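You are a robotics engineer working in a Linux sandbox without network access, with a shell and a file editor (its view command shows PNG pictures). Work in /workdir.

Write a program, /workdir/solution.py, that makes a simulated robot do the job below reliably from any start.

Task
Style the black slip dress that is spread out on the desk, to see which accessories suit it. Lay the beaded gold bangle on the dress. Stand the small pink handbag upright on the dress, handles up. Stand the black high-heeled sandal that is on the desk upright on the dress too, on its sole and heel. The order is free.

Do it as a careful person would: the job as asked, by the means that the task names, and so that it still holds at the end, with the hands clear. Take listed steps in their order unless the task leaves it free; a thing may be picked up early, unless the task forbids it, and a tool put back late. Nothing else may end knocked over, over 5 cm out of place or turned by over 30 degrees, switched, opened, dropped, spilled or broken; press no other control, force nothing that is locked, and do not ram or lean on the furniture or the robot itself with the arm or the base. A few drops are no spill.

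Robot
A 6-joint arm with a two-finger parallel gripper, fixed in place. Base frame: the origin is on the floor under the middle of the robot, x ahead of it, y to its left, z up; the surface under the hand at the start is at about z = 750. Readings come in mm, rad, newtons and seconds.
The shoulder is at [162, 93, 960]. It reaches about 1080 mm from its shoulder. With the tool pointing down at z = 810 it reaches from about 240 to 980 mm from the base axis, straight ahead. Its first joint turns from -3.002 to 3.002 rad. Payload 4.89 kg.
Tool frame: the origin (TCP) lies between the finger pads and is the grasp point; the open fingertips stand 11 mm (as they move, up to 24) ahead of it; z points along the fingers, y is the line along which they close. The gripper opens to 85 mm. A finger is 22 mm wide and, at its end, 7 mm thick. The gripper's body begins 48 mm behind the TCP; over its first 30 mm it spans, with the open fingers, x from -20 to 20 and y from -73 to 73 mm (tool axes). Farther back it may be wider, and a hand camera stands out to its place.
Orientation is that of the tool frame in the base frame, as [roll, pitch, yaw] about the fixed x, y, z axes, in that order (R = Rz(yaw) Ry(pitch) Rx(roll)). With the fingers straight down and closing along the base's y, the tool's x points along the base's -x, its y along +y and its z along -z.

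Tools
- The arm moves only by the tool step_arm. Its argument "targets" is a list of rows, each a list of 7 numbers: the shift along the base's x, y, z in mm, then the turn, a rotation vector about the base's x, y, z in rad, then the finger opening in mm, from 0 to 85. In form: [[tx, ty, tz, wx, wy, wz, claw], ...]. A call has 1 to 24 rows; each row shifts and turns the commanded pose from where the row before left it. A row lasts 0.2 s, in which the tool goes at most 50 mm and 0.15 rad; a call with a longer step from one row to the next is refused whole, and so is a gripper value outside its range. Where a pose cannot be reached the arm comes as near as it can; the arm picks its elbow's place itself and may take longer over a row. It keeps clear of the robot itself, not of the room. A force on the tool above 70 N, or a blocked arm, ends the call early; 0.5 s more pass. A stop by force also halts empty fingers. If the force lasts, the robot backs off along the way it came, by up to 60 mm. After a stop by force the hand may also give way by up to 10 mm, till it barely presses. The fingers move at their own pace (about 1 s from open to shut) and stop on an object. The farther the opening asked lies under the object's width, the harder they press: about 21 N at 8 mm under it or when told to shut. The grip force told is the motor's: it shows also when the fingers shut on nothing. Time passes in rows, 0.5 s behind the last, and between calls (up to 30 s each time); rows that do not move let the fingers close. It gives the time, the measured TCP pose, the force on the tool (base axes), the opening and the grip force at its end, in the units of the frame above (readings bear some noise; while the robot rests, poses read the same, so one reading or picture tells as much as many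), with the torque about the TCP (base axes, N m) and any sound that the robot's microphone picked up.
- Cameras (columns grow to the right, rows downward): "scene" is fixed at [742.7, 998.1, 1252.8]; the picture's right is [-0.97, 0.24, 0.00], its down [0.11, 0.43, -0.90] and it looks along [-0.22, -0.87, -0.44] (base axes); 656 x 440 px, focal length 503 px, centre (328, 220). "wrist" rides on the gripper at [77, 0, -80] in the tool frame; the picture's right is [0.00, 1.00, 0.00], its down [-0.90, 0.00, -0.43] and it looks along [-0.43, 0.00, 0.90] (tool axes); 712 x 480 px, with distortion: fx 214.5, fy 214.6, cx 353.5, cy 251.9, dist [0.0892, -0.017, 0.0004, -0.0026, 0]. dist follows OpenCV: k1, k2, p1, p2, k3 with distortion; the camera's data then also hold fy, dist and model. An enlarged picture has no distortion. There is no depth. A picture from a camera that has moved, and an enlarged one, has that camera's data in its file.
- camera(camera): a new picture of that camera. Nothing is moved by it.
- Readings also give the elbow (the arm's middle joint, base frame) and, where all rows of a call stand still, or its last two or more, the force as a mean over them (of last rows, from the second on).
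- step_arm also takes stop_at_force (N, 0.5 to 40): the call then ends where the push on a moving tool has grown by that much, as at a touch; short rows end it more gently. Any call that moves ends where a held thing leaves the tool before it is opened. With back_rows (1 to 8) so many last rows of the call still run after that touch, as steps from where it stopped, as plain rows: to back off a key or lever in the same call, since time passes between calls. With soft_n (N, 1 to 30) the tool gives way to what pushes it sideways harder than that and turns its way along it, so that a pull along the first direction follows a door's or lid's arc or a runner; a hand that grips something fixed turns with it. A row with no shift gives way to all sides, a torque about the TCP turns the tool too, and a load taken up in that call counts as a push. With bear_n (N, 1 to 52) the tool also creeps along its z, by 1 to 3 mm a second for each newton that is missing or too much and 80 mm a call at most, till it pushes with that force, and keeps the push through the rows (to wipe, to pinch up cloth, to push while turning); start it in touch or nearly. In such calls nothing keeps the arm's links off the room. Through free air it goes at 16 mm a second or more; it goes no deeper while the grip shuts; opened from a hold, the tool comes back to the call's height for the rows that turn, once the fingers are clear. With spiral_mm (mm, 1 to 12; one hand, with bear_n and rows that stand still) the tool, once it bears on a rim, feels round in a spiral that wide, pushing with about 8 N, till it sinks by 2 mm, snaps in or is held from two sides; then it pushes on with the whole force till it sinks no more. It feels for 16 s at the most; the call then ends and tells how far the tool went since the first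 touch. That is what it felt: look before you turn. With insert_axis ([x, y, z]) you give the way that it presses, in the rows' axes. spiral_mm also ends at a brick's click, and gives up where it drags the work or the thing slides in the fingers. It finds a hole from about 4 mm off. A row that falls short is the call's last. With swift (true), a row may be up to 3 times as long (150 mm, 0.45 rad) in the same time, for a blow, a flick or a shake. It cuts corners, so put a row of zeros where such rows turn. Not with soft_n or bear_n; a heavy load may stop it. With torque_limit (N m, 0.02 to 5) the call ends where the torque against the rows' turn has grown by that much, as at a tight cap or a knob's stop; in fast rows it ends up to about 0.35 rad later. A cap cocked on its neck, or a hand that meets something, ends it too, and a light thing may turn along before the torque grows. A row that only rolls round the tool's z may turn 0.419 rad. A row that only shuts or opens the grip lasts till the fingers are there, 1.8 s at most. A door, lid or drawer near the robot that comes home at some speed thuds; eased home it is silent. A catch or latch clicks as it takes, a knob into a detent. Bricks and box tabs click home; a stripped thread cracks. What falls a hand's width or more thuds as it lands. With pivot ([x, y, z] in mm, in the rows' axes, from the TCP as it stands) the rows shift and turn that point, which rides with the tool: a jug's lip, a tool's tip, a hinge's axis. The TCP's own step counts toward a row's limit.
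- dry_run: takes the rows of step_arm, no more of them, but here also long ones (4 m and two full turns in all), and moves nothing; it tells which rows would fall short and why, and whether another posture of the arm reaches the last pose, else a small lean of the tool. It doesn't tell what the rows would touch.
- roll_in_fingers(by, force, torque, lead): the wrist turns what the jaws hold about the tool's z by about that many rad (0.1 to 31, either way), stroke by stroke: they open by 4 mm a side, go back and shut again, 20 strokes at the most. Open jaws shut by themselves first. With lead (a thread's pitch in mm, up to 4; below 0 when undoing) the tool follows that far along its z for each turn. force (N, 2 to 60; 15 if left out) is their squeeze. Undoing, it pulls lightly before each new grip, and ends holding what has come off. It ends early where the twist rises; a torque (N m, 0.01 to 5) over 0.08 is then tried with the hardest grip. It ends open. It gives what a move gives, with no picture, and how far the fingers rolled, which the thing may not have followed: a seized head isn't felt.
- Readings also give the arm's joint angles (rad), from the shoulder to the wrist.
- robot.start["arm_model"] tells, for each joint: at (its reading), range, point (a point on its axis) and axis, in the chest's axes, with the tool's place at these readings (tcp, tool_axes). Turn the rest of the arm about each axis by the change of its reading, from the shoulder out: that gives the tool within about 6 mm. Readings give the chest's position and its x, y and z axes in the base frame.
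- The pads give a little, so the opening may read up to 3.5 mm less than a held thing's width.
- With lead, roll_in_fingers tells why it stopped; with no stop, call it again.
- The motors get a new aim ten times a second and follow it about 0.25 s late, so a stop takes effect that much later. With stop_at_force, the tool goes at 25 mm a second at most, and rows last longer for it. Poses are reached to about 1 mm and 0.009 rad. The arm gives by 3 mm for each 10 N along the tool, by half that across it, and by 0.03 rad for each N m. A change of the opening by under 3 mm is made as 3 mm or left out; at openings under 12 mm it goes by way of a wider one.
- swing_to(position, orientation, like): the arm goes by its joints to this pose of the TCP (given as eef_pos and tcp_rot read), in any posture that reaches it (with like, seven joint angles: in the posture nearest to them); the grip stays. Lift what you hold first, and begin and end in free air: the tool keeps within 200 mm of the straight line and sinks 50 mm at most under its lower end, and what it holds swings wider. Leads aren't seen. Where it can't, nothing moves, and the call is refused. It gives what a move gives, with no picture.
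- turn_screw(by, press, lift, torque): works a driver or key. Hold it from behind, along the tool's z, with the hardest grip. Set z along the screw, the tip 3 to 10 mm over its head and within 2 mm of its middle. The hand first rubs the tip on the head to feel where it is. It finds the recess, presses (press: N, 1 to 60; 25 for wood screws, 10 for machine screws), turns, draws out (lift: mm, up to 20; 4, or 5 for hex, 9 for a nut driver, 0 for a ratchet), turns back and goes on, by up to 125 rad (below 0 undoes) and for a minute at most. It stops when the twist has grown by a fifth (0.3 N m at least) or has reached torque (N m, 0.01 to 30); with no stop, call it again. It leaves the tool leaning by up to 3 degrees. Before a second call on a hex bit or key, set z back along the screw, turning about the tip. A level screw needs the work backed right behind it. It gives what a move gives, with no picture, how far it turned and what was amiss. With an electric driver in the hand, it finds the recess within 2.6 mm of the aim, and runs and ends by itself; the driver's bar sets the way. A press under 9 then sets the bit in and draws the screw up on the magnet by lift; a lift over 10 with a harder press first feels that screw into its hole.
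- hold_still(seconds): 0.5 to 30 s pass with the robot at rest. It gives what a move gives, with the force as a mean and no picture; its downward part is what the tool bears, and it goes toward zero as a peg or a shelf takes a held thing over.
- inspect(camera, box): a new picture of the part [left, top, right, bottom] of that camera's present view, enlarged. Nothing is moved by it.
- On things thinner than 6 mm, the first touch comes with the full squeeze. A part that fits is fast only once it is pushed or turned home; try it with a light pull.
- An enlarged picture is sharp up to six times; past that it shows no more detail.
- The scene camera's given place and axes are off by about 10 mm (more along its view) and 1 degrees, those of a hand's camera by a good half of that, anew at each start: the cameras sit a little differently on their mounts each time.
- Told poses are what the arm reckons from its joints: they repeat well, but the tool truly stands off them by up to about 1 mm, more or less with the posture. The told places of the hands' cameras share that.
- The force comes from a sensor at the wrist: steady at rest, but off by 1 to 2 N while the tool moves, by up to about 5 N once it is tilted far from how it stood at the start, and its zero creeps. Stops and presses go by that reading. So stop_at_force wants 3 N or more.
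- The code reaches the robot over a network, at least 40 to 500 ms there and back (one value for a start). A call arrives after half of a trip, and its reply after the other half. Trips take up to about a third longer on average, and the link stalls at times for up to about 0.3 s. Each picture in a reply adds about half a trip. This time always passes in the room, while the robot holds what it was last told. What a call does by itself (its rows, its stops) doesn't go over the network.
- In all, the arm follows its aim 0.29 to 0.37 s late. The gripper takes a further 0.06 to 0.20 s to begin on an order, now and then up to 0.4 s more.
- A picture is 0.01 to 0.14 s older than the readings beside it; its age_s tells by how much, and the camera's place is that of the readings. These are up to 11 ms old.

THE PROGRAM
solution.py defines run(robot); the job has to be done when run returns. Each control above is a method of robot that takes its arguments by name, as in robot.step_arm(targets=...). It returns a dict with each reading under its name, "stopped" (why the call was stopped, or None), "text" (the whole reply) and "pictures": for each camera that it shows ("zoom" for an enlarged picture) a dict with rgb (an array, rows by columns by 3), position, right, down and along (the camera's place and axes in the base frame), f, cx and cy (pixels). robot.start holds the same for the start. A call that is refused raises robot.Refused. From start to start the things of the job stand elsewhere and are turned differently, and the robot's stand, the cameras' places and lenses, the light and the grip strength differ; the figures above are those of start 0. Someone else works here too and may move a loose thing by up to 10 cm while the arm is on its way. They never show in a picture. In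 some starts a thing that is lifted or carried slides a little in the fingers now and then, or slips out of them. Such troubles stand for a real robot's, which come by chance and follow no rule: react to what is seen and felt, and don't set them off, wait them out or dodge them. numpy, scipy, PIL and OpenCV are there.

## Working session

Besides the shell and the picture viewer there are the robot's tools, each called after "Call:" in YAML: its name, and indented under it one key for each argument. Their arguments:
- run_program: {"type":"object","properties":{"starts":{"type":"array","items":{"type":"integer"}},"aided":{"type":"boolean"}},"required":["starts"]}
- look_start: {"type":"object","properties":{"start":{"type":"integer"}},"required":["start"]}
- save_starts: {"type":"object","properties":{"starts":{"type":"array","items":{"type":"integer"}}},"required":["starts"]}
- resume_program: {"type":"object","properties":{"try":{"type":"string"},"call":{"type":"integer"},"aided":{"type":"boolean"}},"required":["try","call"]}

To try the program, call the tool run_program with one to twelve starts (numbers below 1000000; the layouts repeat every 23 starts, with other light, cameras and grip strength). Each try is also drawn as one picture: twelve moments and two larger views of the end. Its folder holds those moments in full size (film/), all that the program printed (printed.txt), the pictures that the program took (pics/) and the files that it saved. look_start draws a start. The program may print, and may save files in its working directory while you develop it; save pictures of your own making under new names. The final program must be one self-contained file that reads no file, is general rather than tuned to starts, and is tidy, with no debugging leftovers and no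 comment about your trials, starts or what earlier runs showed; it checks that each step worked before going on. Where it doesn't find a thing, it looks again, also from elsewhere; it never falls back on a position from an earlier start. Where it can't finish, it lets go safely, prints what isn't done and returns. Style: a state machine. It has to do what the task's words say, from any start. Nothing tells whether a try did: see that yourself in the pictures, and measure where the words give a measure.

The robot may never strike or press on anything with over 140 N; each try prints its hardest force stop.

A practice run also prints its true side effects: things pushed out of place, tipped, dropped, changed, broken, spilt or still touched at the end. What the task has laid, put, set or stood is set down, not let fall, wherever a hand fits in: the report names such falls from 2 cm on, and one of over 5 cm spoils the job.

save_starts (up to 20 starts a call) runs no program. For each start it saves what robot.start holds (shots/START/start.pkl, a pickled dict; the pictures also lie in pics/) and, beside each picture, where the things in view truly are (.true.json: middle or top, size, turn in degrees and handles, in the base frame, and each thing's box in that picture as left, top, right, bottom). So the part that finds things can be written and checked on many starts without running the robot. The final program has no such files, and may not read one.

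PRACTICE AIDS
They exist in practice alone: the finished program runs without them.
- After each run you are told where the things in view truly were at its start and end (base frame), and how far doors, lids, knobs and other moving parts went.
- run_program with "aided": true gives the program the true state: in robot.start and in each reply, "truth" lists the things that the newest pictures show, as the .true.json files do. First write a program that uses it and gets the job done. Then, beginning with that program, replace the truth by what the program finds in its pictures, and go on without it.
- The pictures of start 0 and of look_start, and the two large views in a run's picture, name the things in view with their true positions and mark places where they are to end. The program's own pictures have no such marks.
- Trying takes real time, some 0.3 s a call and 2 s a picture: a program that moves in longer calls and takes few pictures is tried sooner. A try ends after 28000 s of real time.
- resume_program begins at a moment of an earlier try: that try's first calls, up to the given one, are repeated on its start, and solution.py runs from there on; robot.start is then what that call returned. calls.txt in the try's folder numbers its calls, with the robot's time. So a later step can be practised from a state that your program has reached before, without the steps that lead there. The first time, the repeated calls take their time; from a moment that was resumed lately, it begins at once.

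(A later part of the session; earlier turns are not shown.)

```bash
cd /workdir; cat src/p1*.py src/p2*.py src/p3*.py
```

```text
"""Sets a handbag, a sandal and a bangle on the dress that is spread out on the desk.

The hand camera surveys the desk, and measured models of the three things are
fitted to its pictures. A state machine then takes one thing after the other,
carries it low to a free spot on the dress, sets it down by feel and looks at
the result. Lengths are in mm, angles in rad, forces in N.

A tool pose is [x, y, z, yaw, lean]: yaw is the heading of the tool's x axis (it
is not wrapped, as the wrist cannot turn endlessly) and lean tips the fingers
toward that axis. A thing's place is [x, y, heading] on the desk.
"""
from dataclasses import dataclass
from enum import Enum, auto

import cv2
import numpy as np
from scipy import ndimage
from scipy.spatial import cKDTree
from scipy.spatial.transform import Rotation

DESK_Z = 750.0
TRAVEL_Z = 1070.0
OPEN = 85.0
MAX_ROWS = 24


def tool_pose(x, y, z, yaw_deg, lean_deg):
    return np.array([x, y, z, np.radians(yaw_deg), np.radians(lean_deg)], float)


SURVEY_POSES = [tool_pose(*p) for p in (
    (570, -400, 1190, 180, 0), (670, -190, 1200, 180, -12), (590, 20, 1200, 180, 10),
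    (670, 230, 1200, 180, -12), (570, 430, 1190, 180, 0))]
SEARCH_POSES = [tool_pose(*p) for p in (
    (470, -480, 1200, 180, 0), (700, -300, 1170, 150, -20), (450, 0, 1200, 180, 0),
    (740, 50, 1170, 180, -20), (700, 350, 1170, 210, -20), (470, 520, 1200, 180, 0))]


# ---------------------------------------------------------------- geometry

def unit(v):
    return v / np.linalg.norm(v, axis=-1, keepdims=True)


def wrap(angle):
    return (angle + np.pi) % (2 * np.pi) - np.pi


def grid(*axes):
    """All combinations of the given values, one to a row."""
    return np.stack(np.meshgrid(*axes, indexing="ij"), -1).reshape(-1, len(axes))


def turned(vectors, places):
    """Vectors (k, 3) of a thing's frame in base axes, for places (..., 3): (..., k, 3)."""
    c, s = np.cos(places[..., 2, None]), np.sin(places[..., 2, None])
    x, y, z = vectors.T
    return np.stack([c * x - s * y, s * x + c * y, z + 0 * c], -1)


def origins(places):
    return places * [1, 1, 0] + [0, 0, DESK_Z]


def placed(points, places):
    """Points (k, 3) of a thing's frame in the base frame, for places (..., 3): (..., k, 3)."""
    return turned(points, places) + origins(places)[..., None, :]


def tool_axes(poses):
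    """The tool's x, y and z axes as matrix columns, for poses (..., 5)."""
    yaw, lean = poses[..., 3], poses[..., 4]
    ahead = np.stack([np.cos(yaw), np.sin(yaw), 0 * yaw], -1)
    side = np.stack([np.sin(yaw), -np.cos(yaw), 0 * yaw], -1)
    up = np.array([0.0, 0.0, 1.0])
    c, s = np.cos(lean)[..., None], np.sin(lean)[..., None]
    return np.stack([c * ahead + s * up, side, s * ahead - c * up], -1)


def backed_off(poses, distance):
    """The poses drawn back along the fingers."""
    result = np.array(poses, float)
    result[..., :3] -= distance * tool_axes(result)[..., 2]
    return result


def raised(poses, height):
    return poses + np.array([0, 0, height, 0, 0])


def steps_between(start, end, mm, rad):
    """Evenly spaced poses after start, up to and including end."""
    change = end - start
    count = max(1, np.linalg.norm(change[:3]) / mm, np.linalg.norm(change[3:]) / rad)
    return np.linspace(start, end, int(np.ceil(count)) + 1)[1:]


def path_through(poses, mm, rad):
    return np.vstack([steps_between(a, b, mm, rad) for a, b in zip(poses, poses[1:])])


def resampled(corners, spacing):
    """Evenly spaced points along a polyline."""
    corners = np.asarray(corners, float)
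    run = np.r_[0, np.cumsum(np.linalg.norm(np.diff(corners, axis=0), axis=1))]
    at = np.linspace(0, run[-1], max(2, round(run[-1] / spacing) + 1))
    return np.stack([np.interp(at, run, column) for column in corners.T], -1)


# ---------------------------------------------------------------- the things' shapes
# A thing's frame stands on the desk under its middle, with x along its length.

# Sandal's sole from heel to toe: x, right edge, left edge, height of the insole.
SOLE = np.array([
    [-119, -10, 5, 80], [-112, -22, 17, 80], [-100, -27, 22, 80], [-80, -29.5, 25, 78],
    [-60, -29.5, 25, 69], [-40, -29.5, 25, 56], [-20, -31, 27, 41], [0, -34.5, 31, 27],
    [20, -39, 36, 16], [45, -41, 39, 8], [65, -38, 38, 7], [82, -32, 35, 7],
    [100, -22, 28, 7], [114, -10, 19, 7], [121, 1, 9, 7]], float)
# Bag's body from bottom to top: height, half length, half thickness at the ends and in the middle.
BAG_BODY = np.array([
    [2, 93, 27, 35], [15, 97, 30, 38], [70, 96, 29, 38], [130, 91, 25, 33], [174, 82, 19, 26]], float)
BANGLE_RADIUS = 32.5


def sole_points(x, across, beyond=0.0):
    """Points on the insole: across runs from -1 to 1 between its edges, beyond adds mm."""
    right, left, height = (np.interp(x, SOLE[:, 0], SOLE[:, i]) for i in (1, 2, 3))
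    y = (left + right) / 2 + across * (left - right) / 2 + beyond * np.sign(across)
    return np.stack([x, y, height], -1)


def sandal_straps():
    arc = np.linspace(0, np.pi, 15)
    straps = []
    for x, rise in ((20.0, 35), (83.0, 21)):
        strap = sole_points(np.full_like(arc, x), np.cos(arc), 0.0)
        strap[:, 2] += rise * np.sin(arc)
        straps.append(strap)
    return np.vstack(straps)


def sandal_back():
    """Ankle ring, heel cup and heel."""
    angle = np.linspace(0, 2 * np.pi, 24, endpoint=False)
    ring = np.stack([-82 + 35.5 * np.cos(angle), -2.5 + 29 * np.sin(angle),
                     146.5 - 16.5 * np.cos(angle)], -1)
    cup = [resampled([[-117 + abs(y) / 2, y - 2.5, 88], [-117, y / 4 - 2.5, 155]], 14)
           for y in (-16, 0, 16)]
    return np.vstack([ring, *cup, resampled([[-97, -2.5, 6], [-97, -2.5, 66]], 12)])


def sandal_cloud():
    x, across = grid(np.linspace(-119, 121, 21), [-1, 0, 1]).T
    return np.vstack([sole_points(x, across), sandal_straps(), sandal_back()])


def bag_outline(height, count=9):
    """The body's closed outline at a height."""
    length, end, middle = (np.interp(height, BAG_BODY[:, 0], BAG_BODY[:, i]) for i in (1, 2, 3))
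    t = np.linspace(-1, 1, count)
    side = np.stack([length * t, middle - (middle - end) * t ** 4, height + 0 * t], -1)
    return np.vstack([side, side * [-1, -1, 1], side[:1]])


def bag_handle(side):
    arc = np.linspace(0, np.pi, 25)
    rise = np.sin(arc) ** 0.85
    bow = np.stack([59 * np.cos(arc), side * (31.5 - 9.7 * rise), 168 + 79 * rise], -1)
    return np.vstack([[56, side * 34, 138], bow, [-56, side * 34, 138]])


def bag_cloud():
    rings = [resampled(bag_outline(height), 20) for height in np.linspace(2, 174, 8)]
    return np.vstack(rings + [resampled(bag_handle(side), 12) for side in (-1, 1)])


def circle(radius, height, count=24):
    angle = np.linspace(0, 2 * np.pi, count, endpoint=False)
    return np.stack([radius * np.cos(angle), radius * np.sin(angle), height + 0 * angle], -1)


# ---------------------------------------------------------------- the arm

BASE_AXIS = np.array([60.0, 0.0, 960.0])
UPPER_ARM, FOREARM, SIDE_OFFSET, WRIST_LINK, HAND_LENGTH = 425.0, 392.0, 134.0, 100.0, 242.0
ROLL_LIMIT = 2.92


def hand_spheres(opening):
    """Spheres (x, y, z, radius) in the tool frame that cover the hand and its camera."""
    half = opening / 2
    sided = [(half + 4, 8, 12), (half + 4, -8, 13), (half + 12, -28, 17),
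             (half * 0.6 + 26, -54, 23), (half * 0.4 + 30, -80, 26)]
    spheres = [(0, side * y, z, r) for y, z, r in sided for side in (-1, 1)]
    spheres += [(0, 0, -72, 26), (0, 0, -112, 42), (0, 0, -150, 42), (0, 0, -195, 47),
                (0, 0, -250, 55), (82, 0, -90, 22), (55, 0, -105, 16), (-45, 0, -98, 22)]
    return np.array(spheres, float)


class Posture:
    """Where the arm's links lie for tool poses (n, 5), and how much reach and roll is left."""

    def __init__(self, poses):
        self.poses = poses = np.atleast_2d(poses)
        self.axes = tool_axes(poses)
        fingers = self.axes[..., 2]
        wrist = poses[:, :3] - HAND_LENGTH * fingers - BASE_AXIS
        distance = np.maximum(np.hypot(wrist[:, 0], wrist[:, 1]), SIDE_OFFSET + 1)
        pan = np.arctan2(wrist[:, 1], wrist[:, 0]) - np.arcsin(SIDE_OFFSET / distance)
        left = np.stack([-np.sin(pan), np.cos(pan), 0 * pan], -1)
        outward = unit(np.cross(fingers, left))
        forearm_end = wrist - WRIST_LINK * outward - SIDE_OFFSET * left
        span = np.linalg.norm(forearm_end, axis=1)
        self.spare_reach = np.minimum(UPPER_ARM + FOREARM - span, distance - 230)

        x_axis = self.axes[..., 0]
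        roll = np.arctan2((np.cross(-outward, x_axis) * fingers).sum(1), (-outward * x_axis).sum(1))
        rough_roll = np.pi + pan - poses[:, 3]
        self.spare_roll = ROLL_LIMIT - abs(rough_roll + wrap(roll - rough_roll))

        along = (span ** 2 + UPPER_ARM ** 2 - FOREARM ** 2) / (2 * span)
        rise = np.sqrt(np.maximum(UPPER_ARM ** 2 - along ** 2, 0))
        way = unit(forearm_end)
        elbow = along[:, None] * way + rise[:, None] * np.cross(way, left)
        links = [(wrist - WRIST_LINK * outward * t, 50) for t in (0.5, 1.0, 1.2)]
        links += [(forearm_end + side * left, 50) for side in (-15, 35, 85)]
        links += [(forearm_end + t * (elbow - forearm_end), 45) for t in np.arange(0.12, 0.9, 0.12)]
        links += [(elbow + side * left, 65) for side in (0, 70, 140)]
        self.link_centres = np.stack([centre for centre, _ in links], 1) + BASE_AXIS
        self.link_radii = np.array([radius for _, radius in links], float)

    def feasible(self, reach=12.0):
        return (self.spare_reach >= reach) & (self.spare_roll >= 0)

    def clearance(self, obstacles, opening, load=None):
        """For each pose, the gap from arm, hand and load (tool frame points) to the obstacles."""
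        hand = hand_spheres(opening)
        if load is not None:
            hand = np.vstack([hand, np.c_[load, np.full(len(load), 6.0)]])
        centres = self.poses[:, None, :3] + np.einsum("nij,kj->nki", self.axes, hand[:, :3])
        centres = np.concatenate([centres, self.link_centres], 1)
        gaps = obstacles.query(centres, distance_upper_bound=170)[0] - np.r_[hand[:, 3], self.link_radii]
        return np.minimum(gaps.min(1), 100.0)


def within_reach(pose):
    """The pose, drawn toward the robot as far as is needed to reach it."""
    inward = np.r_[unit(BASE_AXIS[:2] - pose[:2]), 0, 0, 0]
    options = pose + np.arange(0, 300, 5.0)[:, None] * inward
    return options[np.argmax(Posture(options).spare_reach >= 12)]


class Arm:
    """Moves the tool and keeps the newest readings."""

    def __init__(self, robot):
        self.robot = robot
        self.reading = robot.start
        self.opening = OPEN

    @property
    def rotation(self):
        return Rotation.from_euler("xyz", self.reading["tcp_rot"])

    @property
    def pose(self):
        axes = self.rotation.as_matrix()
        joints = self.reading["joint angles"]
        rough_yaw = np.pi + joints[0] - joints[-1]
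        yaw = rough_yaw + wrap(np.arctan2(axes[0, 1], -axes[1, 1]) - rough_yaw)
        return np.r_[self.reading["eef_pos"], yaw, np.arctan2(axes[2, 0], -axes[2, 2])]

    @property
    def width(self):
        return self.reading["gripper_width"]

    def is_at(self, pose):
        miss = self.pose - pose
        return np.linalg.norm(miss[:3]) < 6 and np.linalg.norm(miss[3:]) < 0.05

    def follow(self, poses, mm=45.0, rad=0.13, touch=None):
        """Goes through the poses, mm and rad to a row; tells whether it arrived unhindered."""
        position, rotation = self.pose[:3], self.rotation
        rows = []
        for pose in path_through([self.pose, *poses], mm, rad):
            turn = (Rotation.from_matrix(tool_axes(pose)) * rotation.inv()).as_rotvec()
            turn *= min(1.0, 0.148 / max(np.linalg.norm(turn), 1e-9))
            rows.append([float(v) for v in (*(pose[:3] - position), *turn, self.opening)])
            position, rotation = pose[:3], Rotation.from_rotvec(turn) * rotation
        guard = {} if touch is None else {"stop_at_force": touch}
        for first in range(0, len(rows), MAX_ROWS):
            self.reading = self.robot.step_arm(targets=rows[first:first + MAX_ROWS], **guard)
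            if self.reading["stopped"]:
                return False
        return self.is_at(poses[-1])

    def set_jaws(self, opening):
        self.opening = opening
        self.reading = self.robot.step_arm(targets=[[0.0] * 6 + [float(opening)]])

    def upward_force(self):
        self.reading = self.robot.hold_still(seconds=0.5)
        return self.reading["force"][2]
```

```bash
cd /workdir; cat src/p4*.py src/p5*.py
```

```text
# ---------------------------------------------------------------- the hand camera

CAMERA_PLACE = np.array([76.4, 0.0, -80.6])
CAMERA_AXES = np.array([[0, 1, 0], [-0.9026, 0, -0.4305], [-0.4305, 0, 0.9026]]).T
# One half of the open gripper's outline as the hand camera sees it, in the tool frame.
HAND_OUTLINE = (
    [(-10.4, 42.5, -27.5), (-8.7, 42.5, 8.3), (8.6, 42.5, 8.6)],
    [(7, 53.8, 3), (7, 55.7, -2.2), (7, 55.7, -25.2)],
    [(19.5, 45.3, -36.2), (19.5, 48.5, -38), (19.5, 49.2, -41.9)],
    [(19.5, 18.3, -63.4), (19.5, 29.9, -49.9)],
    [(12, 0, -52.7), (12, 7.5, -50.6), (12, 14.9, -50.6)])


def sampled(image, pixels):
    """The image's values at pixels (..., 2), interpolated."""
    count = pixels.size // 2
    flat = np.resize(pixels.astype(np.float32), (count // 1024 + 1, 1024, 2))
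    values = cv2.remap(image, flat, None, cv2.INTER_LINEAR, borderMode=cv2.BORDER_REPLICATE)
    return values.reshape(-1, *image.shape[2:])[:count].reshape(pixels.shape[:-1] + image.shape[2:])


def blurred(image, sigma):
    return cv2.GaussianBlur(image.astype(np.float32), (0, 0), sigma)


def across(pixels, pixels_ahead):
    """Unit normals, in the picture, of lines that run from pixels toward pixels_ahead."""
    return unit((pixels_ahead - pixels)[..., ::-1] * [1, -1] + 1e-6)


def climb(score, start, step, rounds):
    """Pattern search for the best score: halves its step whenever no neighbour is better."""
    best = np.array(start, float)
    offsets = grid(*[[0, -1, 1] if size else [0] for size in step]) * step
    for _ in range(10 * rounds):
        scores = score(best + offsets)
        best = best + offsets[np.argmax(scores)]
        if np.argmax(scores) == 0:
            offsets, rounds = offsets / 2, rounds - 1
        if rounds == 0:
            break
    return best, scores.max()


class Lens:
    def __init__(self, picture):
        self.focal = np.array([picture["f"], picture.get("fy", picture["f"])], np.float32)
        self.centre = np.array([picture["cx"], picture["cy"]], np.float32)
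        self.dist = [float(k) for k in picture.get("dist", np.zeros(5))]

    def pixels(self, local):
        """Columns and rows of points in the camera's frame; far outside for those beside or behind it."""
        local = local.astype(np.float32)
        depth = np.maximum(local[..., 2], 1e-3)
        x, y = local[..., 0] / depth, local[..., 1] / depth
        r2 = np.minimum(x * x + y * y, 4)
        k1, k2, p1, p2, k3 = self.dist
        gain = 1 + r2 * (k1 + r2 * (k2 + r2 * k3))
        x, y = np.clip(x, -3, 3), np.clip(y, -3, 3)
        bent = np.stack([x * gain + 2 * p1 * x * y + p2 * (r2 + 2 * x * x),
                         y * gain + 2 * p2 * x * y + p1 * (r2 + 2 * y * y)], -1)
        return bent * self.focal + self.centre


def find_mount(pictures):
    """How far the camera sits from its told place (camera axes), from the open gripper's outline."""
    lens = Lens(pictures[0])
    image = blurred(np.log(np.mean([picture["rgb"] for picture in pictures], (0, 3)) + 20), 1.0)
    lines = [resampled(line, 1.5) for line in HAND_OUTLINE]
    lines += [line[::-1] * [1, -1, 1] for line in lines]
    starts, ends = ((np.vstack([line[part] for line in lines]) - CAMERA_PLACE) @ CAMERA_AXES
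                    for part in (np.s_[:-1], np.s_[1:]))

    def contrast(mounts):
        a, b = lens.pixels(starts - mounts[:, None]), lens.pixels(ends - mounts[:, None])
        middle, outward = (a + b) / 2, 2.0 * across(a, b)
        return np.tanh((sampled(image, middle + outward) - sampled(image, middle - outward)) / 0.5).mean(1)

    mounts = grid(np.arange(-18, 18.1), np.arange(-18, 18.1), np.arange(-26, 26.1, 2))
    fits = np.concatenate([contrast(part) for part in np.array_split(mounts, 20)])
    mount, fit = climb(contrast, mounts[np.argmax(fits)], [0.5, 0.5, 1], 3)
    return mount if fit > 0.35 else np.zeros(3)


def ramp(values, zero, one):
    return np.clip((values - zero) / (one - zero), 0, 1)


def pink(red, yellow, light):
    """Strong light washes the bag's pink out, so only a colour that is not pale counts against it."""
    pale = ramp(red + yellow, 0.36, 0.24) * ramp(yellow, 0.14, 0.08) * ramp(light, -1.1, -0.7)
    return pale * ramp(red, -0.01, 0.06) - 2 * (1 - pale)


def tan(red, yellow, light):
    return (ramp(red + yellow, 0.17, 0.3) * ramp(red, 0.6, 0.45) * ramp(red - yellow, -0.2, -0.1)
            * ramp(yellow, 0.04, 0.1) * ramp(light, -1.3, -0.9))


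def gold(red, yellow, light):
    return ramp(yellow - 0.9 * red, 0.02, 0.12) * ramp(light, -1.7, -1.2)


def black(red, yellow, light):
    return ramp(light, -0.6, -1.2) * ramp(red, 0.4, 0.25)


def edges(red, yellow, light):
    """Cosine and sine of twice the direction across each edge, scaled by how clear the edge is."""
    lit = np.exp(np.minimum(light, 0))
    channels = np.dstack([light, 2.5 * lit * red, 1.5 * lit * yellow])
    dx, dy = (cv2.Sobel(channels, cv2.CV_32F, i, 1 - i) / 8 for i in (1, 0))
    field = np.dstack([(dx * dx - dy * dy).sum(2), 2 * (dx * dy).sum(2)])
    strength = np.sqrt(np.linalg.norm(field, axis=2)) + 1e-6
    crest = strength / cv2.dilate(strength, np.ones((3, 3)))
    return field * (crest ** 2 / strength / (strength + 0.012 / np.sqrt(lit)))[..., None]


FEATURES = {"pink": pink, "tan": tan, "gold": gold, "black": black, "edges": edges}


class View:
    """One picture of the hand camera."""

    def __init__(self, picture, opening, mount):
        self.rgb = picture["rgb"]
        self.lens = Lens(picture)
        told_axes = np.array([picture["right"], picture["down"], picture["along"]], float).T
        self.axes = Rotation.from_matrix(told_axes).as_matrix()
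        self.position = np.array(picture["position"], float) + self.axes @ mount
        self.clear = self.beside_the_hand(opening, mount)
        self.red, self.yellow, self.light = self.against_the_desk()
        self.maps = {}

    def against_the_desk(self):
        """Redness, yellowness and lightness as log ratios, all zero on the white desk."""
        logs = np.log(blurred(self.rgb, 0.8) + 12)
        pixels, seen = self.pixels(grid(np.arange(430, 1150, 10), np.arange(-500, 600, 10), [DESK_Z]))
        if seen.any():
            colours = sampled(logs, pixels[seen])
            logs -= colours[colours.min(1) > np.percentile(colours.min(1), 95) - 0.3].mean(0)
        return logs[..., 0] - logs[..., 1], logs[..., 1] - logs[..., 2], logs.mean(2)

    def feature(self, name, blur):
        """A map of how well each pixel shows a colour, or the map of edges, blurred by so many pixels."""
        blur = round(blur * 2) / 2
        if (name, blur) not in self.maps:
            self.maps[name, blur] = (blurred(self.feature(name, 0), blur) if blur
                                     else FEATURES[name](self.red, self.yellow, self.light))
        return self.maps[name, blur]

    def beside_the_hand(self, opening, mount):
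        """A mask of the pixels that the gripper does not cover."""
        half, ahead = opening / 2, (OPEN - opening) * 0.22
        boxes = [((-14, 14), (half - 3, half + 16), (-32, min(13 + ahead, 26))),
                 ((-21, 22), (half * 0.5 - 8, half + 16), (-66, min(-30 + ahead, -18))),
                 ((-15, 16), (half, 80), (-80, -32)), ((-38, 38), (-30, 30), (-76, -60)),
                 ((-15, 15), (-20, 20), (-60, -48))]
        mask = np.ones(self.rgb.shape[:2], np.uint8)
        for box in boxes:
            for side in (-1, 1):
                corners = (grid(*box) * [1, side, 1] - CAMERA_PLACE) @ CAMERA_AXES - mount
                cv2.fillConvexPoly(mask, cv2.convexHull(self.lens.pixels(corners).astype(np.int32)), 0)
        return mask.astype(bool)

    def pixels(self, points):
        """Where base frame points show in the picture, and whether each lies in the clear view."""
        pixels = self.lens.pixels((points - self.position) @ self.axes)
        height, width = self.clear.shape
        inside = np.clip(pixels, 1, [width - 2, height - 2])
        index = (inside + 0.5).astype(np.int32)
        return pixels, (inside == pixels).all(-1) & self.clear[index[..., 1], index[..., 0]]

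    def has_in_sight(self, points):
        return self.pixels(points)[1].mean() > 0.7 and np.linalg.norm(points.mean(0) - self.position) < 560


def has_shifted(before, after, point):
    """Whether the picture's patch round a point has moved up or down between two views."""
    pixel = tuple(map(float, before.pixels(point)[0]))
    patch = cv2.getRectSubPix(before.light, (60, 80), pixel)
    match = cv2.matchTemplate(cv2.getRectSubPix(after.light, (66, 160), pixel), patch, cv2.TM_CCOEFF_NORMED).max(1)
    return match.max() < 0.8 or abs(np.argmax(match) - 40) > 11


# ---------------------------------------------------------------- finding the dress

class Dress:
    """The dress as a map of the desk: how far inside the cloth each cell lies."""

    CELL = 5.0
    XS, YS = np.arange(350, 1300, CELL), np.arange(-750, 800, CELL)

    def __init__(self):
        self.desk = grid(self.XS, self.YS, [DESK_Z + 2])
        self.votes = np.zeros(len(self.desk))
        self.depth = np.zeros((len(self.XS), len(self.YS)))
        self.cells = np.zeros((0, 2))

    def update(self, view, clouds):
        """Takes in a view, but for what the clouds of points cover. Newer views count more."""
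        covered = np.zeros(view.clear.shape, np.uint8)
        for cloud in clouds:
            cv2.fillConvexPoly(covered, cv2.convexHull(view.pixels(cloud)[0].astype(np.int32)), 1)
        pixels, seen = view.pixels(self.desk)
        seen &= sampled(cv2.dilate(covered, np.ones((9, 9))), pixels) == 0
        seen &= np.linalg.norm(self.desk - view.position, axis=1) < 850
        self.votes[seen] = 0.7 * self.votes[seen] + sampled(view.feature("black", 0), pixels[seen]) - 0.5
        cloth = ndimage.binary_opening(self.votes.reshape(self.depth.shape) > 0, iterations=4)
        labels, count = ndimage.label(cloth)
        if count:
            cloth = ndimage.binary_fill_holes(labels == 1 + np.argmax(np.bincount(labels.ravel())[1:]))
        self.depth = ndimage.distance_transform_edt(np.pad(cloth, 1))[1:-1, 1:-1] * self.CELL
        self.cells = self.desk[cloth.ravel(), :2]

    def is_plausible(self):
        return self.depth.max() > 110

    def margin(self, points):
        """How far inside the cloth the outermost of the points (..., k, 3) lies."""
        index = [(points[..., 0] - self.XS[0]) / self.CELL, (points[..., 1] - self.YS[0]) / self.CELL]
        return ndimage.map_coordinates(self.depth, index, order=1).min(-1)


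# ---------------------------------------------------------------- finding the things

@dataclass
class Lines:
    """Short pieces of the lines that a thing shows."""
    points: np.ndarray
    tangents: np.ndarray
    normals: np.ndarray     # a piece shows only toward this side; zero if it always shows
    offsets: np.ndarray     # from a tube's middle to its outline

    @staticmethod
    def along(corners, spacing, radius=0.0, normal=(0, 0, 0)):
        line = resampled(corners, spacing)
        points, tangents = (line[1:] + line[:-1]) / 2, unit(line[1:] - line[:-1])
        return Lines.joined([Lines(points, tangents, points * 0 + normal, np.full(len(points), offset))
                             for offset in {-radius, radius}])

    def thinned(self, factor):
        return Lines(*(field[::factor] for field in vars(self).values()))

    @staticmethod
    def joined(parts):
        return Lines(*(np.concatenate(field) for field in zip(*(vars(part).values() for part in parts))))


@dataclass
class Look:
    """What a thing looks like, in its own frame."""
    colour: str
    inside: np.ndarray      # points that show the colour
    outside: np.ndarray     # points that do not
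    lines: Lines
    period: float           # of its heading; 0 if that does not show
    step: float = 15.0      # of the coarsest search
    colour_share: float = 0.6
    shortlist: int = 1000   # how many places the colour alone picks out
    body: np.ndarray = None  # two corners of the box round a solid thing

    def beside_the_body(self, view, places):
        """Which of the outside points the body neither hides nor stands behind."""
        if self.body is None:
            return np.ones((len(places), len(self.outside)))
        away = view.position - origins(places)
        c, s = np.cos(places[:, 2]), np.sin(places[:, 2])
        eye = np.stack([c * away[:, 0] + s * away[:, 1], c * away[:, 1] - s * away[:, 0], away[:, 2]], -1)
        low, high = ((corner - self.outside) / (eye[:, None] - self.outside + 1e-6) for corner in self.body)
        return np.minimum(low, high).max(-1) > np.maximum(low, high).min(-1)

    def colour_fit(self, view, places, blur):
        pixels, seen = view.pixels(placed(np.vstack([self.inside, self.outside]), places))
        values = sampled(view.feature(self.colour, blur), pixels)
        count = len(self.inside)
        beside = self.beside_the_body(view, places) * seen[:, count:]
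        around = (values[:, count:].clip(0) * beside).sum(1) / np.maximum(beside.sum(1), 1)
        return ((values[:, :count] - around[:, None]) * seen[:, :count]).mean(1), seen[:, :count].mean(1)

    def line_fit(self, view, places, blur):
        lines = self.lines.thinned(3 if len(places) > 500 else 1)
        points, tangents = placed(lines.points, places), turned(lines.tangents, places)
        rays = unit(view.position - points)
        sideways = np.cross(tangents, rays)
        length = np.linalg.norm(sideways, axis=-1)
        points = points + sideways * (lines.offsets / (length + 1e-6))[..., None]
        pixels, seen = view.pixels(points)
        x, y = across(pixels, view.pixels(points + tangents)[0]).transpose(2, 0, 1)
        field = sampled(view.feature("edges", blur), pixels)
        weights = length * ((turned(lines.normals, places) * rays).sum(-1) >= 0)
        match = field[..., 0] * (x * x - y * y) + field[..., 1] * 2 * x * y
        return (1 + blur / 2) * (match * weights * seen).sum(1) / weights.sum(1)

    def fit(self, views, places, step, with_lines=True):
        """How well the views show the thing at each place, give or take a step: 0 to about 1."""
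        total, seen_total = np.zeros(len(places)), np.zeros(len(places))
        for view in views:
            distance = view.position[2] - DESK_Z - self.inside[:, 2].mean()
            blur = np.clip(0.45 * step * view.lens.focal[0] / distance, 0.5, 8)
            fit, seen = self.colour_fit(view, places, blur)
            total += self.colour_share * fit
            if with_lines:
                total[seen > 0] += 2 * (1 - self.colour_share) * self.line_fit(view, places[seen > 0], blur)
            seen_total += seen
        return total / np.maximum(seen_total, 0.3 + 0.3 * len(views))

    def search(self, views, centre, spread):
        """The best place within a spread of a centre and its fit, by a narrowing beam search."""
        step = np.array([1, 1, 0.0175]) * self.step
        counts = np.round(np.minimum(spread, [np.inf, np.inf, self.period / 2]) / step)
        places = centre + grid(*(np.arange(-count, count + 1) for count in counts)) * step
        places = places[np.argsort(-self.fit(views, places, step[0], with_lines=False))[:self.shortlist]]
        neighbours = grid([-1, 0, 1], [-1, 0, 1], [-1, 0, 1] if self.period else [0])
        for beam in (100, 15, 4, 2):
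            best = places[np.argsort(-self.fit(views, places, step[0]))[:beam]]
            step = step / 2
            places = np.unique((best[:, None] + neighbours * step).reshape(-1, 3).round(6), axis=0)
        fits = self.fit(views, places, step[0])
        return places[np.argmax(fits)], fits.max()


def bag_look():
    lines, foot = [], bag_outline(5)
    rim_side = np.array([[-70, 21, 171], [-40, 24.5, 171], [40, 24.5, 171], [70, 21, 171]])
    rim_end = np.array([[81, -17, 174], [78.5, 0, 174], [81, 17, 174]])
    for side in (-1, 1):
        flip = np.array([side, side, 1])
        lines += [Lines.along(rim_side * flip, 14), Lines.along(rim_end * flip, 2.5),
                  Lines.along(bag_handle(side)[2:-2], 14, radius=5.0),
                  Lines.along(foot[:9] * flip, 14, normal=(0, side, 0)),
                  Lines.along(foot[8:10] * flip, 8, normal=(side, 0, 0))]
        for end in (-1, 1):
            seam = BAG_BODY[1:, [1, 2, 0]] * [end, side, 1]
            lines += [Lines.along(seam, 24, normal=(0, side, 0.1)), Lines.along(seam, 24, normal=(end, 0, 0.1))]
    inside = grid([-72, -36, 0, 36, 72], [-14, 14], [15, 95, 170])
    around = np.vstack([grid([-60, 0, 60], [-58, 58]), grid([-118, 118], [-20, 20])])
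    outside = np.vstack([np.c_[around, np.full(len(around), height)] for height in (0, 85, 170)])
    return Look("pink", inside, outside, Lines.joined(lines), period=np.pi, colour_share=0.2, shortlist=6000,
                body=np.array([[-102, -43, 0], [102, 43, 180]]))


def sandal_look():
    x = np.array([-100, -80, -60, -40, -20, 0, 40, 58, 102], float)
    inside = sole_points(*grid(x, [-0.6, 0.6]).T)
    outside = np.vstack([sole_points(*grid(x, [-1, 1]).T, beyond=9), [[131, 5, 7]], sandal_straps()[3::4]])
    rim = np.linspace(-100, 121, 30)
    lines = [Lines.along(sole_points(rim, side + 0 * rim, -1.0), 10) for side in (-1, 1)]
    lines += [Lines.along(strap, 12, radius=3.0) for strap in np.split(sandal_straps(), 2)]
    return Look("tan", inside, outside, Lines.joined(lines), period=2 * np.pi)


def bangle_look():
    ring = circle(BANGLE_RADIUS, 8)
    outside = np.vstack([circle(15, 4, 6), circle(52, 4, 12)])
    return Look("gold", ring, outside, Lines.along(np.vstack([ring, ring[:1]]), 10, radius=5.5), period=0, step=10)
```

```bash
cd /workdir; cat src/p6*.py src/p7*.py; cat dev/trace.py
```

```text
# ---------------------------------------------------------------- the things and their grasps

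@dataclass
class Thing:
    name: str
    cloud: np.ndarray       # points all over it
    look: Look
    grip: tuple             # where the TCP holds it
    lean: float             # of the tool in that grasp
    symmetry: int           # how many headings are grasped alike
    opening: float          # of the jaws on the way in
    squeeze: float          # the opening that is asked to hold it
    widths: tuple           # between which the jaws stop on it
    weight: float
    rise: float             # how far back the fingers are clear of it
    lift: float             # how high it is carried
    station: float          # its share of the way along the dress, from the robot's right
    landmark: tuple = None  # a point that shows if it slides in the fingers
    place: np.ndarray = None
    found: bool = False     # it was at its place at the last look
    set_down: bool = False  # the hand last left it by setting it down on the dress
    checked: bool = False   # it was looked at since the hand last let go of anything
    tries: int = 0

    def points(self):
        return placed(self.cloud, self.place)

    def grasp(self, places):
        """The tool poses that hold the thing at these places."""
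        tcp = placed(np.array([self.grip]), places)[..., 0, :]
        return np.concatenate([tcp, places[..., 2:], np.full_like(places[..., 2:], self.lean)], -1)

    def place_under(self, pose):
        """Where the thing stands if it is set down from this tool pose."""
        place = pose[[0, 1, 3]]
        return place - turned(np.array([self.grip]), place)[0] * [1, 1, 0]

    def as_load(self):
        """The cloud in the frame of the tool that holds it."""
        return (self.cloud - self.grip) @ tool_axes(self.grasp(np.zeros(3)))


def things_of_the_job():
    """Tallest first: the arm passes above the others while it holds the bag's handles."""
    return [
        Thing("handbag", bag_cloud(), bag_look(), grip=(0, 0, 241), lean=0.0, symmetry=2, opening=OPEN,
              squeeze=42, widths=(47, 64), weight=4.3, rise=70, lift=29, station=0.33),
        Thing("sandal", sandal_cloud(), sandal_look(), grip=(-33, -2, 50), lean=-0.52, symmetry=1, opening=OPEN,
              squeeze=45, widths=(50, 70), weight=2.3, rise=120, lift=18, station=0.64, landmark=(20, -1.5, 49)),
        Thing("bangle", circle(BANGLE_RADIUS + 5, 8), bangle_look(), grip=(0, -31.5, 26), lean=0.0, symmetry=12,
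              opening=48, squeeze=0, widths=(7, 22), weight=0.4, rise=70, lift=22, station=0.87)]


# ---------------------------------------------------------------- planning

def clouds_of(things):
    return [thing.points() for thing in things if thing.place is not None]


def obstacles_of(things):
    return cKDTree(np.vstack(clouds_of(things) + [np.zeros((1, 3))]))


def crowding(clearance, comfortable=45.0):
    return np.maximum(comfortable - clearance, 0) ** 2


def plan_grasp(thing, obstacles, yaw_now):
    """The best grasp pose, or None. The jaws turn a thing that they meet slightly askew."""
    options = grid(np.arange(-thing.symmetry, 2 * thing.symmetry + 1) * 2 * np.pi / thing.symmetry,
                   np.radians([0, -4, 4, -8, 8, -12, 12, -15, 15]))
    poses = thing.grasp(thing.place + options[:, :1] * [0, 0, 1])
    poses[:, 3] += options[:, 1]
    usable, clearance = np.ones(len(poses), bool), np.full(len(poses), np.inf)
    for distance in np.linspace(0, thing.rise, 4):
        posture = Posture(backed_off(poses, distance))
        usable &= posture.feasible(reach=4)
        clearance = np.minimum(clearance, posture.clearance(obstacles, thing.opening))
    cost = (crowding(clearance) + 4000 * abs(options[:, 1]) + 40 * abs(poses[:, 3] - np.pi)
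            + 60 * abs(poses[:, 3] - yaw_now))
    usable &= clearance > 2
    return poses[np.argmin(np.where(usable, cost, np.inf))] if usable.any() else None


def plan_spots(thing, dress, obstacles, yaw_now):
    """Tool poses that set the thing down wholly on the dress, the best first."""
    low, high = dress.cells.min(0), dress.cells.max(0)
    places = grid(np.arange(low[0], high[0], 15), np.arange(low[1], high[1], 15),
                  yaw_now + np.radians(np.arange(-180, 181, 15) if thing.symmetry < 4 else [-60, -30, 0, 30, 60]))
    poses = thing.grasp(places)
    hover = Posture(backed_off(poses, thing.rise))
    kept = hover.feasible() & (hover.spare_roll > 0.05) & Posture(poses).feasible(reach=25)
    places, poses = places[kept], poses[kept]
    margin = dress.margin(placed(thing.cloud[::3], places))
    kept = margin > 15
    places, poses, margin = places[kept], poses[kept], margin[kept]
    station = np.quantile(dress.cells[:, 1], thing.station)
    cost = 3 * crowding(margin, 50) + 0.25 * (places[:, 1] - station) ** 2 + 150 * abs(places[:, 2] - yaw_now)
    kept = np.argsort(cost)[:4000]
    poses, cost = poses[kept], cost[kept]
    clearance = np.minimum(Posture(poses).clearance(obstacles, thing.opening, thing.as_load()[::2]),
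                           Posture(backed_off(poses, thing.rise / 2)).clearance(obstacles, thing.opening))
    order = np.argsort(cost + 2 * crowding(clearance, 65))
    return poses[order[clearance[order] > 15]]


def plan_carry(thing, start, end, obstacles):
    """Poses of a level way from start to end that keeps hand and load clear, or None."""
    load = thing.as_load()[::2]
    least = min(12.0, Posture(start).clearance(obstacles, thing.widths[1], load)[0] - 3)
    best, best_cost = None, np.inf
    for share, aside, turn in grid([0.5, 0.15, 0.85], [0, -70, 70, -140, 140], [0.5, 0, 1]):
        via = start + (end - start) * [share, 0.5, 0.5, turn, 0.5] + [0, aside, 0, 0, 0]
        detour = np.linalg.norm(via[:3] - start[:3]) + np.linalg.norm(end[:3] - via[:3])
        cost = detour + 20 * abs(turn - 0.4)
        if cost >= best_cost:
            continue
        posture = Posture(path_through([start, via, end], 15, 0.1))
        clearance = posture.clearance(obstacles, thing.widths[1], load)
        cost += crowding(clearance).sum() / 10
        if cost < best_cost and clearance.min() > least and posture.feasible(reach=2).all():
            best, best_cost = [via, end], cost
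    return best


def plan_way(thing, grasp, dress, obstacles):
    """Poses that carry the thing from its grasp to just above a spot on the dress, or None."""
    for spot in plan_spots(thing, dress, obstacles, grasp[3])[:400:20]:
        way = plan_carry(thing, raised(grasp, thing.lift), raised(spot, thing.lift), obstacles)
        if way:
            return way
    return None


def plan_travel(start, end):
    """Poses of a way for the empty hand that passes above everything."""
    above = [within_reach(raised(pose, max(TRAVEL_Z - pose[2], 0))) for pose in (start, end)]
    way = [up for up, pose in zip(above, (start, end)) if pose[2] < TRAVEL_Z - 10]
    return way + [end]


def viewpoint(place, aside):
    """A pose that looks down at a place from the robot's side, and from so far to its left."""
    x = max(place[0] - 110, 480.0)
    lean = -np.arctan2(place[0] - x + 77, 450) + 0.1
    return within_reach(np.array([x, place[1] + aside, 1150, np.pi, lean]))


# ---------------------------------------------------------------- the job

WHOLE_DESK = np.array([715.0, 0.0, 0.0]), (335, 620, np.pi)
NEARBY = (135, 135, np.pi)
SAME_PLACE = (15, 15, 0.2)
LIKELY_FIT, SURE_FIT = 0.4, 0.53
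CLOTH = 2.0
MAX_TRIES, MAX_SURVEYS, MAX_STEPS = 10, 4, 600


class State(Enum):
    SURVEY = auto()
    CHOOSE = auto()
    SIGHT = auto()
    PLAN = auto()
    APPROACH = auto()
    DESCEND = auto()
    GRIP = auto()
    LIFT = auto()
    CARRY = auto()
    SET_DOWN = auto()
    RELEASE = auto()
    FINISH = auto()


class Job:
    """Each state is a method that does one step, checks it and names the next state."""

    def __init__(self, robot):
        self.robot = robot
        self.arm = Arm(robot)
        self.things = things_of_the_job()
        self.dress = Dress()
        self.mount = None
        self.surveys = 0
        self.thing = None       # the one being worked on
        self.grasp = None
        self.way = None
        self.legs = []          # what is left of the way
        self.holding = False
        self.empty_force = 0.0
        self.grip_width = 0.0
        self.grip_view = None

    def run(self):
        state = State.SURVEY
        try:
            for _ in range(MAX_STEPS):
                state = getattr(self, state.name.lower())()
                if state is State.FINISH:
                    break
        except self.robot.Refused as refusal:
            print(f"The robot refused a call in state {state.name}: {refusal}")
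        self.finish()

    # ------------------------------------------------------------ helpers

    def picture(self):
        return self.robot.camera(camera="wrist")["pictures"]["wrist"]

    def view(self):
        return View(self.picture(), self.arm.width, self.mount)

    def travel(self, pose):
        return self.arm.follow(plan_travel(self.arm.pose, pose))

    def obstacles(self):
        return obstacles_of([thing for thing in self.things if thing is not self.thing])

    def is_on_dress(self, thing):
        return thing.found and self.dress.margin(thing.points()) > 0

    def is_done(self, thing):
        return thing.set_down and self.is_on_dress(thing)

    def observe(self):
        """Takes a picture and brings the places up to date; tells whether it shows the present thing."""
        view = self.view()
        place, fit = self.thing.look.search([view], self.thing.place, NEARBY)
        if fit > SURE_FIT:
            self.thing.place = place
        for other in self.things:
            if other is not self.thing and other.found and view.has_in_sight(other.points()):
                new_place, new_fit = other.look.search([view], other.place, NEARBY)
                if new_fit > max(SURE_FIT, other.look.search([view], other.place, SAME_PLACE)[1]) + 0.12:
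                    other.place = new_place
        self.dress.update(view, clouds_of(self.things))
        return fit > SURE_FIT

    def aim_anew(self, tolerance):
        """Looks again and corrects the grasp; tells whether it is still within so many mm of the old one."""
        grasp = plan_grasp(self.thing, self.obstacles(), self.grasp[3]) if self.observe() else None
        if grasp is None or np.linalg.norm((grasp - self.grasp) * [1, 1, 0, 80, 0]) > tolerance:
            return False
        self.grasp = raised(grasp, CLOTH if self.dress.margin(grasp[None, :3]) > 0 else 0)
        return True

    def is_held_as_gripped(self):
        thing = self.thing
        if abs(self.arm.width - self.grip_width) > (1.5 if thing.squeeze else 5):
            return False
        if thing.landmark:
            point = placed(np.array([thing.landmark]), thing.place)[0]
            return not has_shifted(self.grip_view, self.view(), point)
        return thing.weight < 3 or self.empty_force - self.arm.upward_force() > thing.weight / 2

    def is_between_jaws(self):
        return self.thing.widths[0] < self.arm.width < self.thing.widths[1]

    # ------------------------------------------------------------ states

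    def survey(self):
        """Looks over the whole desk, from other places each time, for the dress and the missing things."""
        poses = (SURVEY_POSES, SEARCH_POSES)[self.surveys % 2]
        self.surveys += 1
        self.arm.opening = OPEN
        pictures = []
        for pose in poses if self.arm.pose[1] < 0 else poses[::-1]:
            self.travel(pose)
            pictures.append(self.picture())
        if self.mount is None:
            self.mount = find_mount(pictures)
        views = [View(picture, OPEN, self.mount) for picture in pictures]
        for thing in self.things:
            if not thing.found:
                place, fit = thing.look.search(views, *WHOLE_DESK)
                if fit > LIKELY_FIT:
                    thing.place, thing.found = place, True
        for view in views:
            self.dress.update(view, clouds_of(self.things))
        return State.CHOOSE

    def choose(self):
        """Picks the next thing to move; when none is left, the next one to check once more."""
        complete = self.dress.is_plausible() and all(thing.found for thing in self.things)
        if not complete and self.surveys < MAX_SURVEYS:
            return State.SURVEY
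        if not self.dress.is_plausible():
            return State.FINISH
        found = [thing for thing in self.things if thing.found]
        waiting = [thing for thing in found if not self.is_done(thing) and thing.tries < MAX_TRIES]
        waiting += [thing for thing in reversed(found) if not thing.checked]
        if not waiting:
            return State.FINISH
        self.thing = waiting[0]
        return State.SIGHT

    def sight(self):
        """Looks at the thing from above, and from either side if it does not show."""
        thing = self.thing
        self.arm.opening = OPEN
        for aside in (0, -140, 140):
            self.travel(viewpoint(thing.place, aside))
            thing.found = self.observe()
            if thing.found:
                break
        thing.checked = True
        if thing.found and not self.is_done(thing) and thing.tries < MAX_TRIES:
            return State.PLAN
        return State.CHOOSE

    def plan(self):
        """Plans the grasp and the way. A thing that is hemmed in waits till the others have moved."""
        thing = self.thing
        thing.tries += 1
        self.grasp = plan_grasp(thing, self.obstacles(), self.arm.pose[3])
        self.way = None if self.grasp is None else plan_way(thing, self.grasp, self.dress, self.obstacles())
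        if self.way is None:
            self.things.sort(key=lambda other: other is thing)
            return State.CHOOSE
        return State.APPROACH

    def approach(self):
        """Brings the hand over the thing in two stages, and aims anew at each."""
        rise = self.thing.rise
        self.arm.opening = self.thing.opening
        hover = backed_off(self.grasp, rise)
        if not (self.travel(within_reach(raised(hover, max(TRAVEL_Z - hover[2], 70)))) and self.aim_anew(30)):
            return State.SIGHT
        if not (self.arm.follow([backed_off(self.grasp, rise)], mm=30) and self.aim_anew(18)):
            return State.SIGHT
        return State.DESCEND

    def descend(self):
        """Slides the open fingers round the thing, and makes sure that it is between them."""
        thing = self.thing
        if not self.arm.follow([backed_off(self.grasp, thing.rise), self.grasp], mm=6, rad=0.05, touch=6):
            return State.RELEASE
        place, fit = thing.look.search([self.view()], thing.place, SAME_PLACE)
        if fit < SURE_FIT or np.linalg.norm(place[:2] - thing.place[:2]) > 14:
            return State.RELEASE
        return State.GRIP

    def grip(self):
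        self.thing.set_down = False
        self.empty_force = self.arm.upward_force()
        self.arm.set_jaws(self.thing.squeeze)
        if not self.is_between_jaws():
            return State.RELEASE
        self.holding = True
        self.grip_width = self.arm.width
        self.grip_view = self.view() if self.thing.landmark else None
        return State.LIFT

    def lift(self):
        start = raised(self.grasp, self.thing.lift)
        self.legs = list(path_through([start, *self.way], mm=45, rad=0.3))
        lifted = self.arm.follow([start], mm=4)
        return State.CARRY if lifted and self.is_held_as_gripped() else State.SET_DOWN

    def carry(self):
        """One short, slow leg of the way. A thing that has moved in the fingers is put down and taken anew."""
        if not (self.arm.follow(self.legs[:1], mm=5, rad=0.03, touch=5) and self.is_held_as_gripped()):
            return State.SET_DOWN
        self.legs.pop(0)
        return State.CARRY if self.legs else State.SET_DOWN

    def set_down(self):
        """Lowers the thing till the desk takes its weight."""
        thing = self.thing
        if self.is_between_jaws():
            down = raised(self.arm.pose, DESK_Z + thing.grip[2] - 6 - self.arm.pose[2])
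            self.arm.follow([down], mm=1.5, touch=0.6 * thing.weight + 3)
        thing.set_down = not self.legs and self.is_between_jaws()
        thing.place = thing.place_under(self.arm.pose)
        return State.RELEASE

    def release(self):
        """Opens the jaws and draws the fingers back the way they came."""
        self.arm.set_jaws(self.thing.opening)
        self.holding = False
        self.arm.follow([backed_off(self.arm.pose, self.thing.rise)], mm=12)
        for thing in self.things:
            thing.checked = False
        return State.SIGHT

    def finish(self):
        """Leaves the hand empty and high above the desk, and tells what is not done."""
        try:
            if self.holding:
                self.set_down()
                self.release()
            self.travel(SURVEY_POSES[2])
        except self.robot.Refused as refusal:
            print(f"The hand could not be cleared: {refusal}")
        if not self.dress.is_plausible():
            print("Not done: the dress was not found.")
        for thing in self.things:
            if not thing.found:
                print(f"Not done: the {thing.name} was not found standing on the desk.")
            elif not self.is_on_dress(thing):
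                print(f"Not done: the {thing.name} is not on the dress.")
        if all(self.is_on_dress(thing) for thing in self.things):
            print("Done: the handbag, the sandal and the bangle are on the dress.")


def run(robot):
    Job(robot).run()


import pickle
np.set_printoptions(precision=1, suppress=True, linewidth=200)
NAMES = {'handbag': 'small handbag', 'sandal': 'black evening sandal', 'bangle': 'beaded bangle'}
def run(robot):
    job = Job(robot); out = open('out.txt', 'w'); log = []; cur = ['']; seen = {}
    def picture():
        o = robot.camera(camera='wrist'); T = {t['name']: t for t in o.get('truth') or []}; seen.clear(); seen.update(T)
        p = dict(o['pictures']['wrist']); p['rgb'] = cv2.imencode('.png', p['rgb'])[1]
        log.append(dict(tag=cur[0], picture=p, truth=T, width=job.arm.width, pose=job.arm.pose))
        return o['pictures']['wrist']
    job.picture = picture
    def wrapped(name):
        f = getattr(job, name)
        def g():
            cur[0] = name + ('' if name == 'survey' or job.thing is None else ' ' + job.thing.name); seen.clear()
            r = f(); o = job.arm.reading; t = job.thing; s = f"{o['time_s']:6.1f} {cur[0]:17s}> {r.name if r else '':8s} p {job.arm.pose[:3]} y {np.degrees(job.arm.pose[3]):.0f} F {o['force']} w {o['gripper_width']} gf {o['grip_force']} #{len(log)}"
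            if t is not None and t.place is not None:
                s += f" est {t.place[:2]} {np.degrees(t.place[2]):.0f}"
                q = seen.get(NAMES[t.name])
                if q: s += f" true {q['centre']} {q['yaw'] - 90:.0f} tilt {q['tilt']} foot {q['foot_top_z'][0]}"
                if name == 'sight': s += f" margin {job.dress.margin(t.points()):.0f}"
            s += f" {o['stopped'] or ''} {o.get('sound') or ''}"
            print(s[:330], file=out, flush=True)
            odd = (name, r.name if r else '') in (('approach', 'SIGHT'), ('descend', 'RELEASE'), ('grip', 'RELEASE'), ('lift', 'SET_DOWN'), ('plan', 'CHOOSE'), ('choose', 'SURVEY')) or (name == 'carry' and r.name == 'SET_DOWN' and job.legs) or (name == 'sight' and not t.found) or (name == 'set_down' and not job.legs and not t.set_down)
            if odd: print(f"{o['time_s']:.0f}s {cur[0]} > {r.name} w {o['gripper_width']} {(o['stopped'] or '')[:40]}")
            return r
        return g
    for s in State: setattr(job, s.name.lower(), wrapped(s.name.lower()))
    try: job.run()
    finally: pickle.dump(log, open('log.pkl', 'wb'))
```

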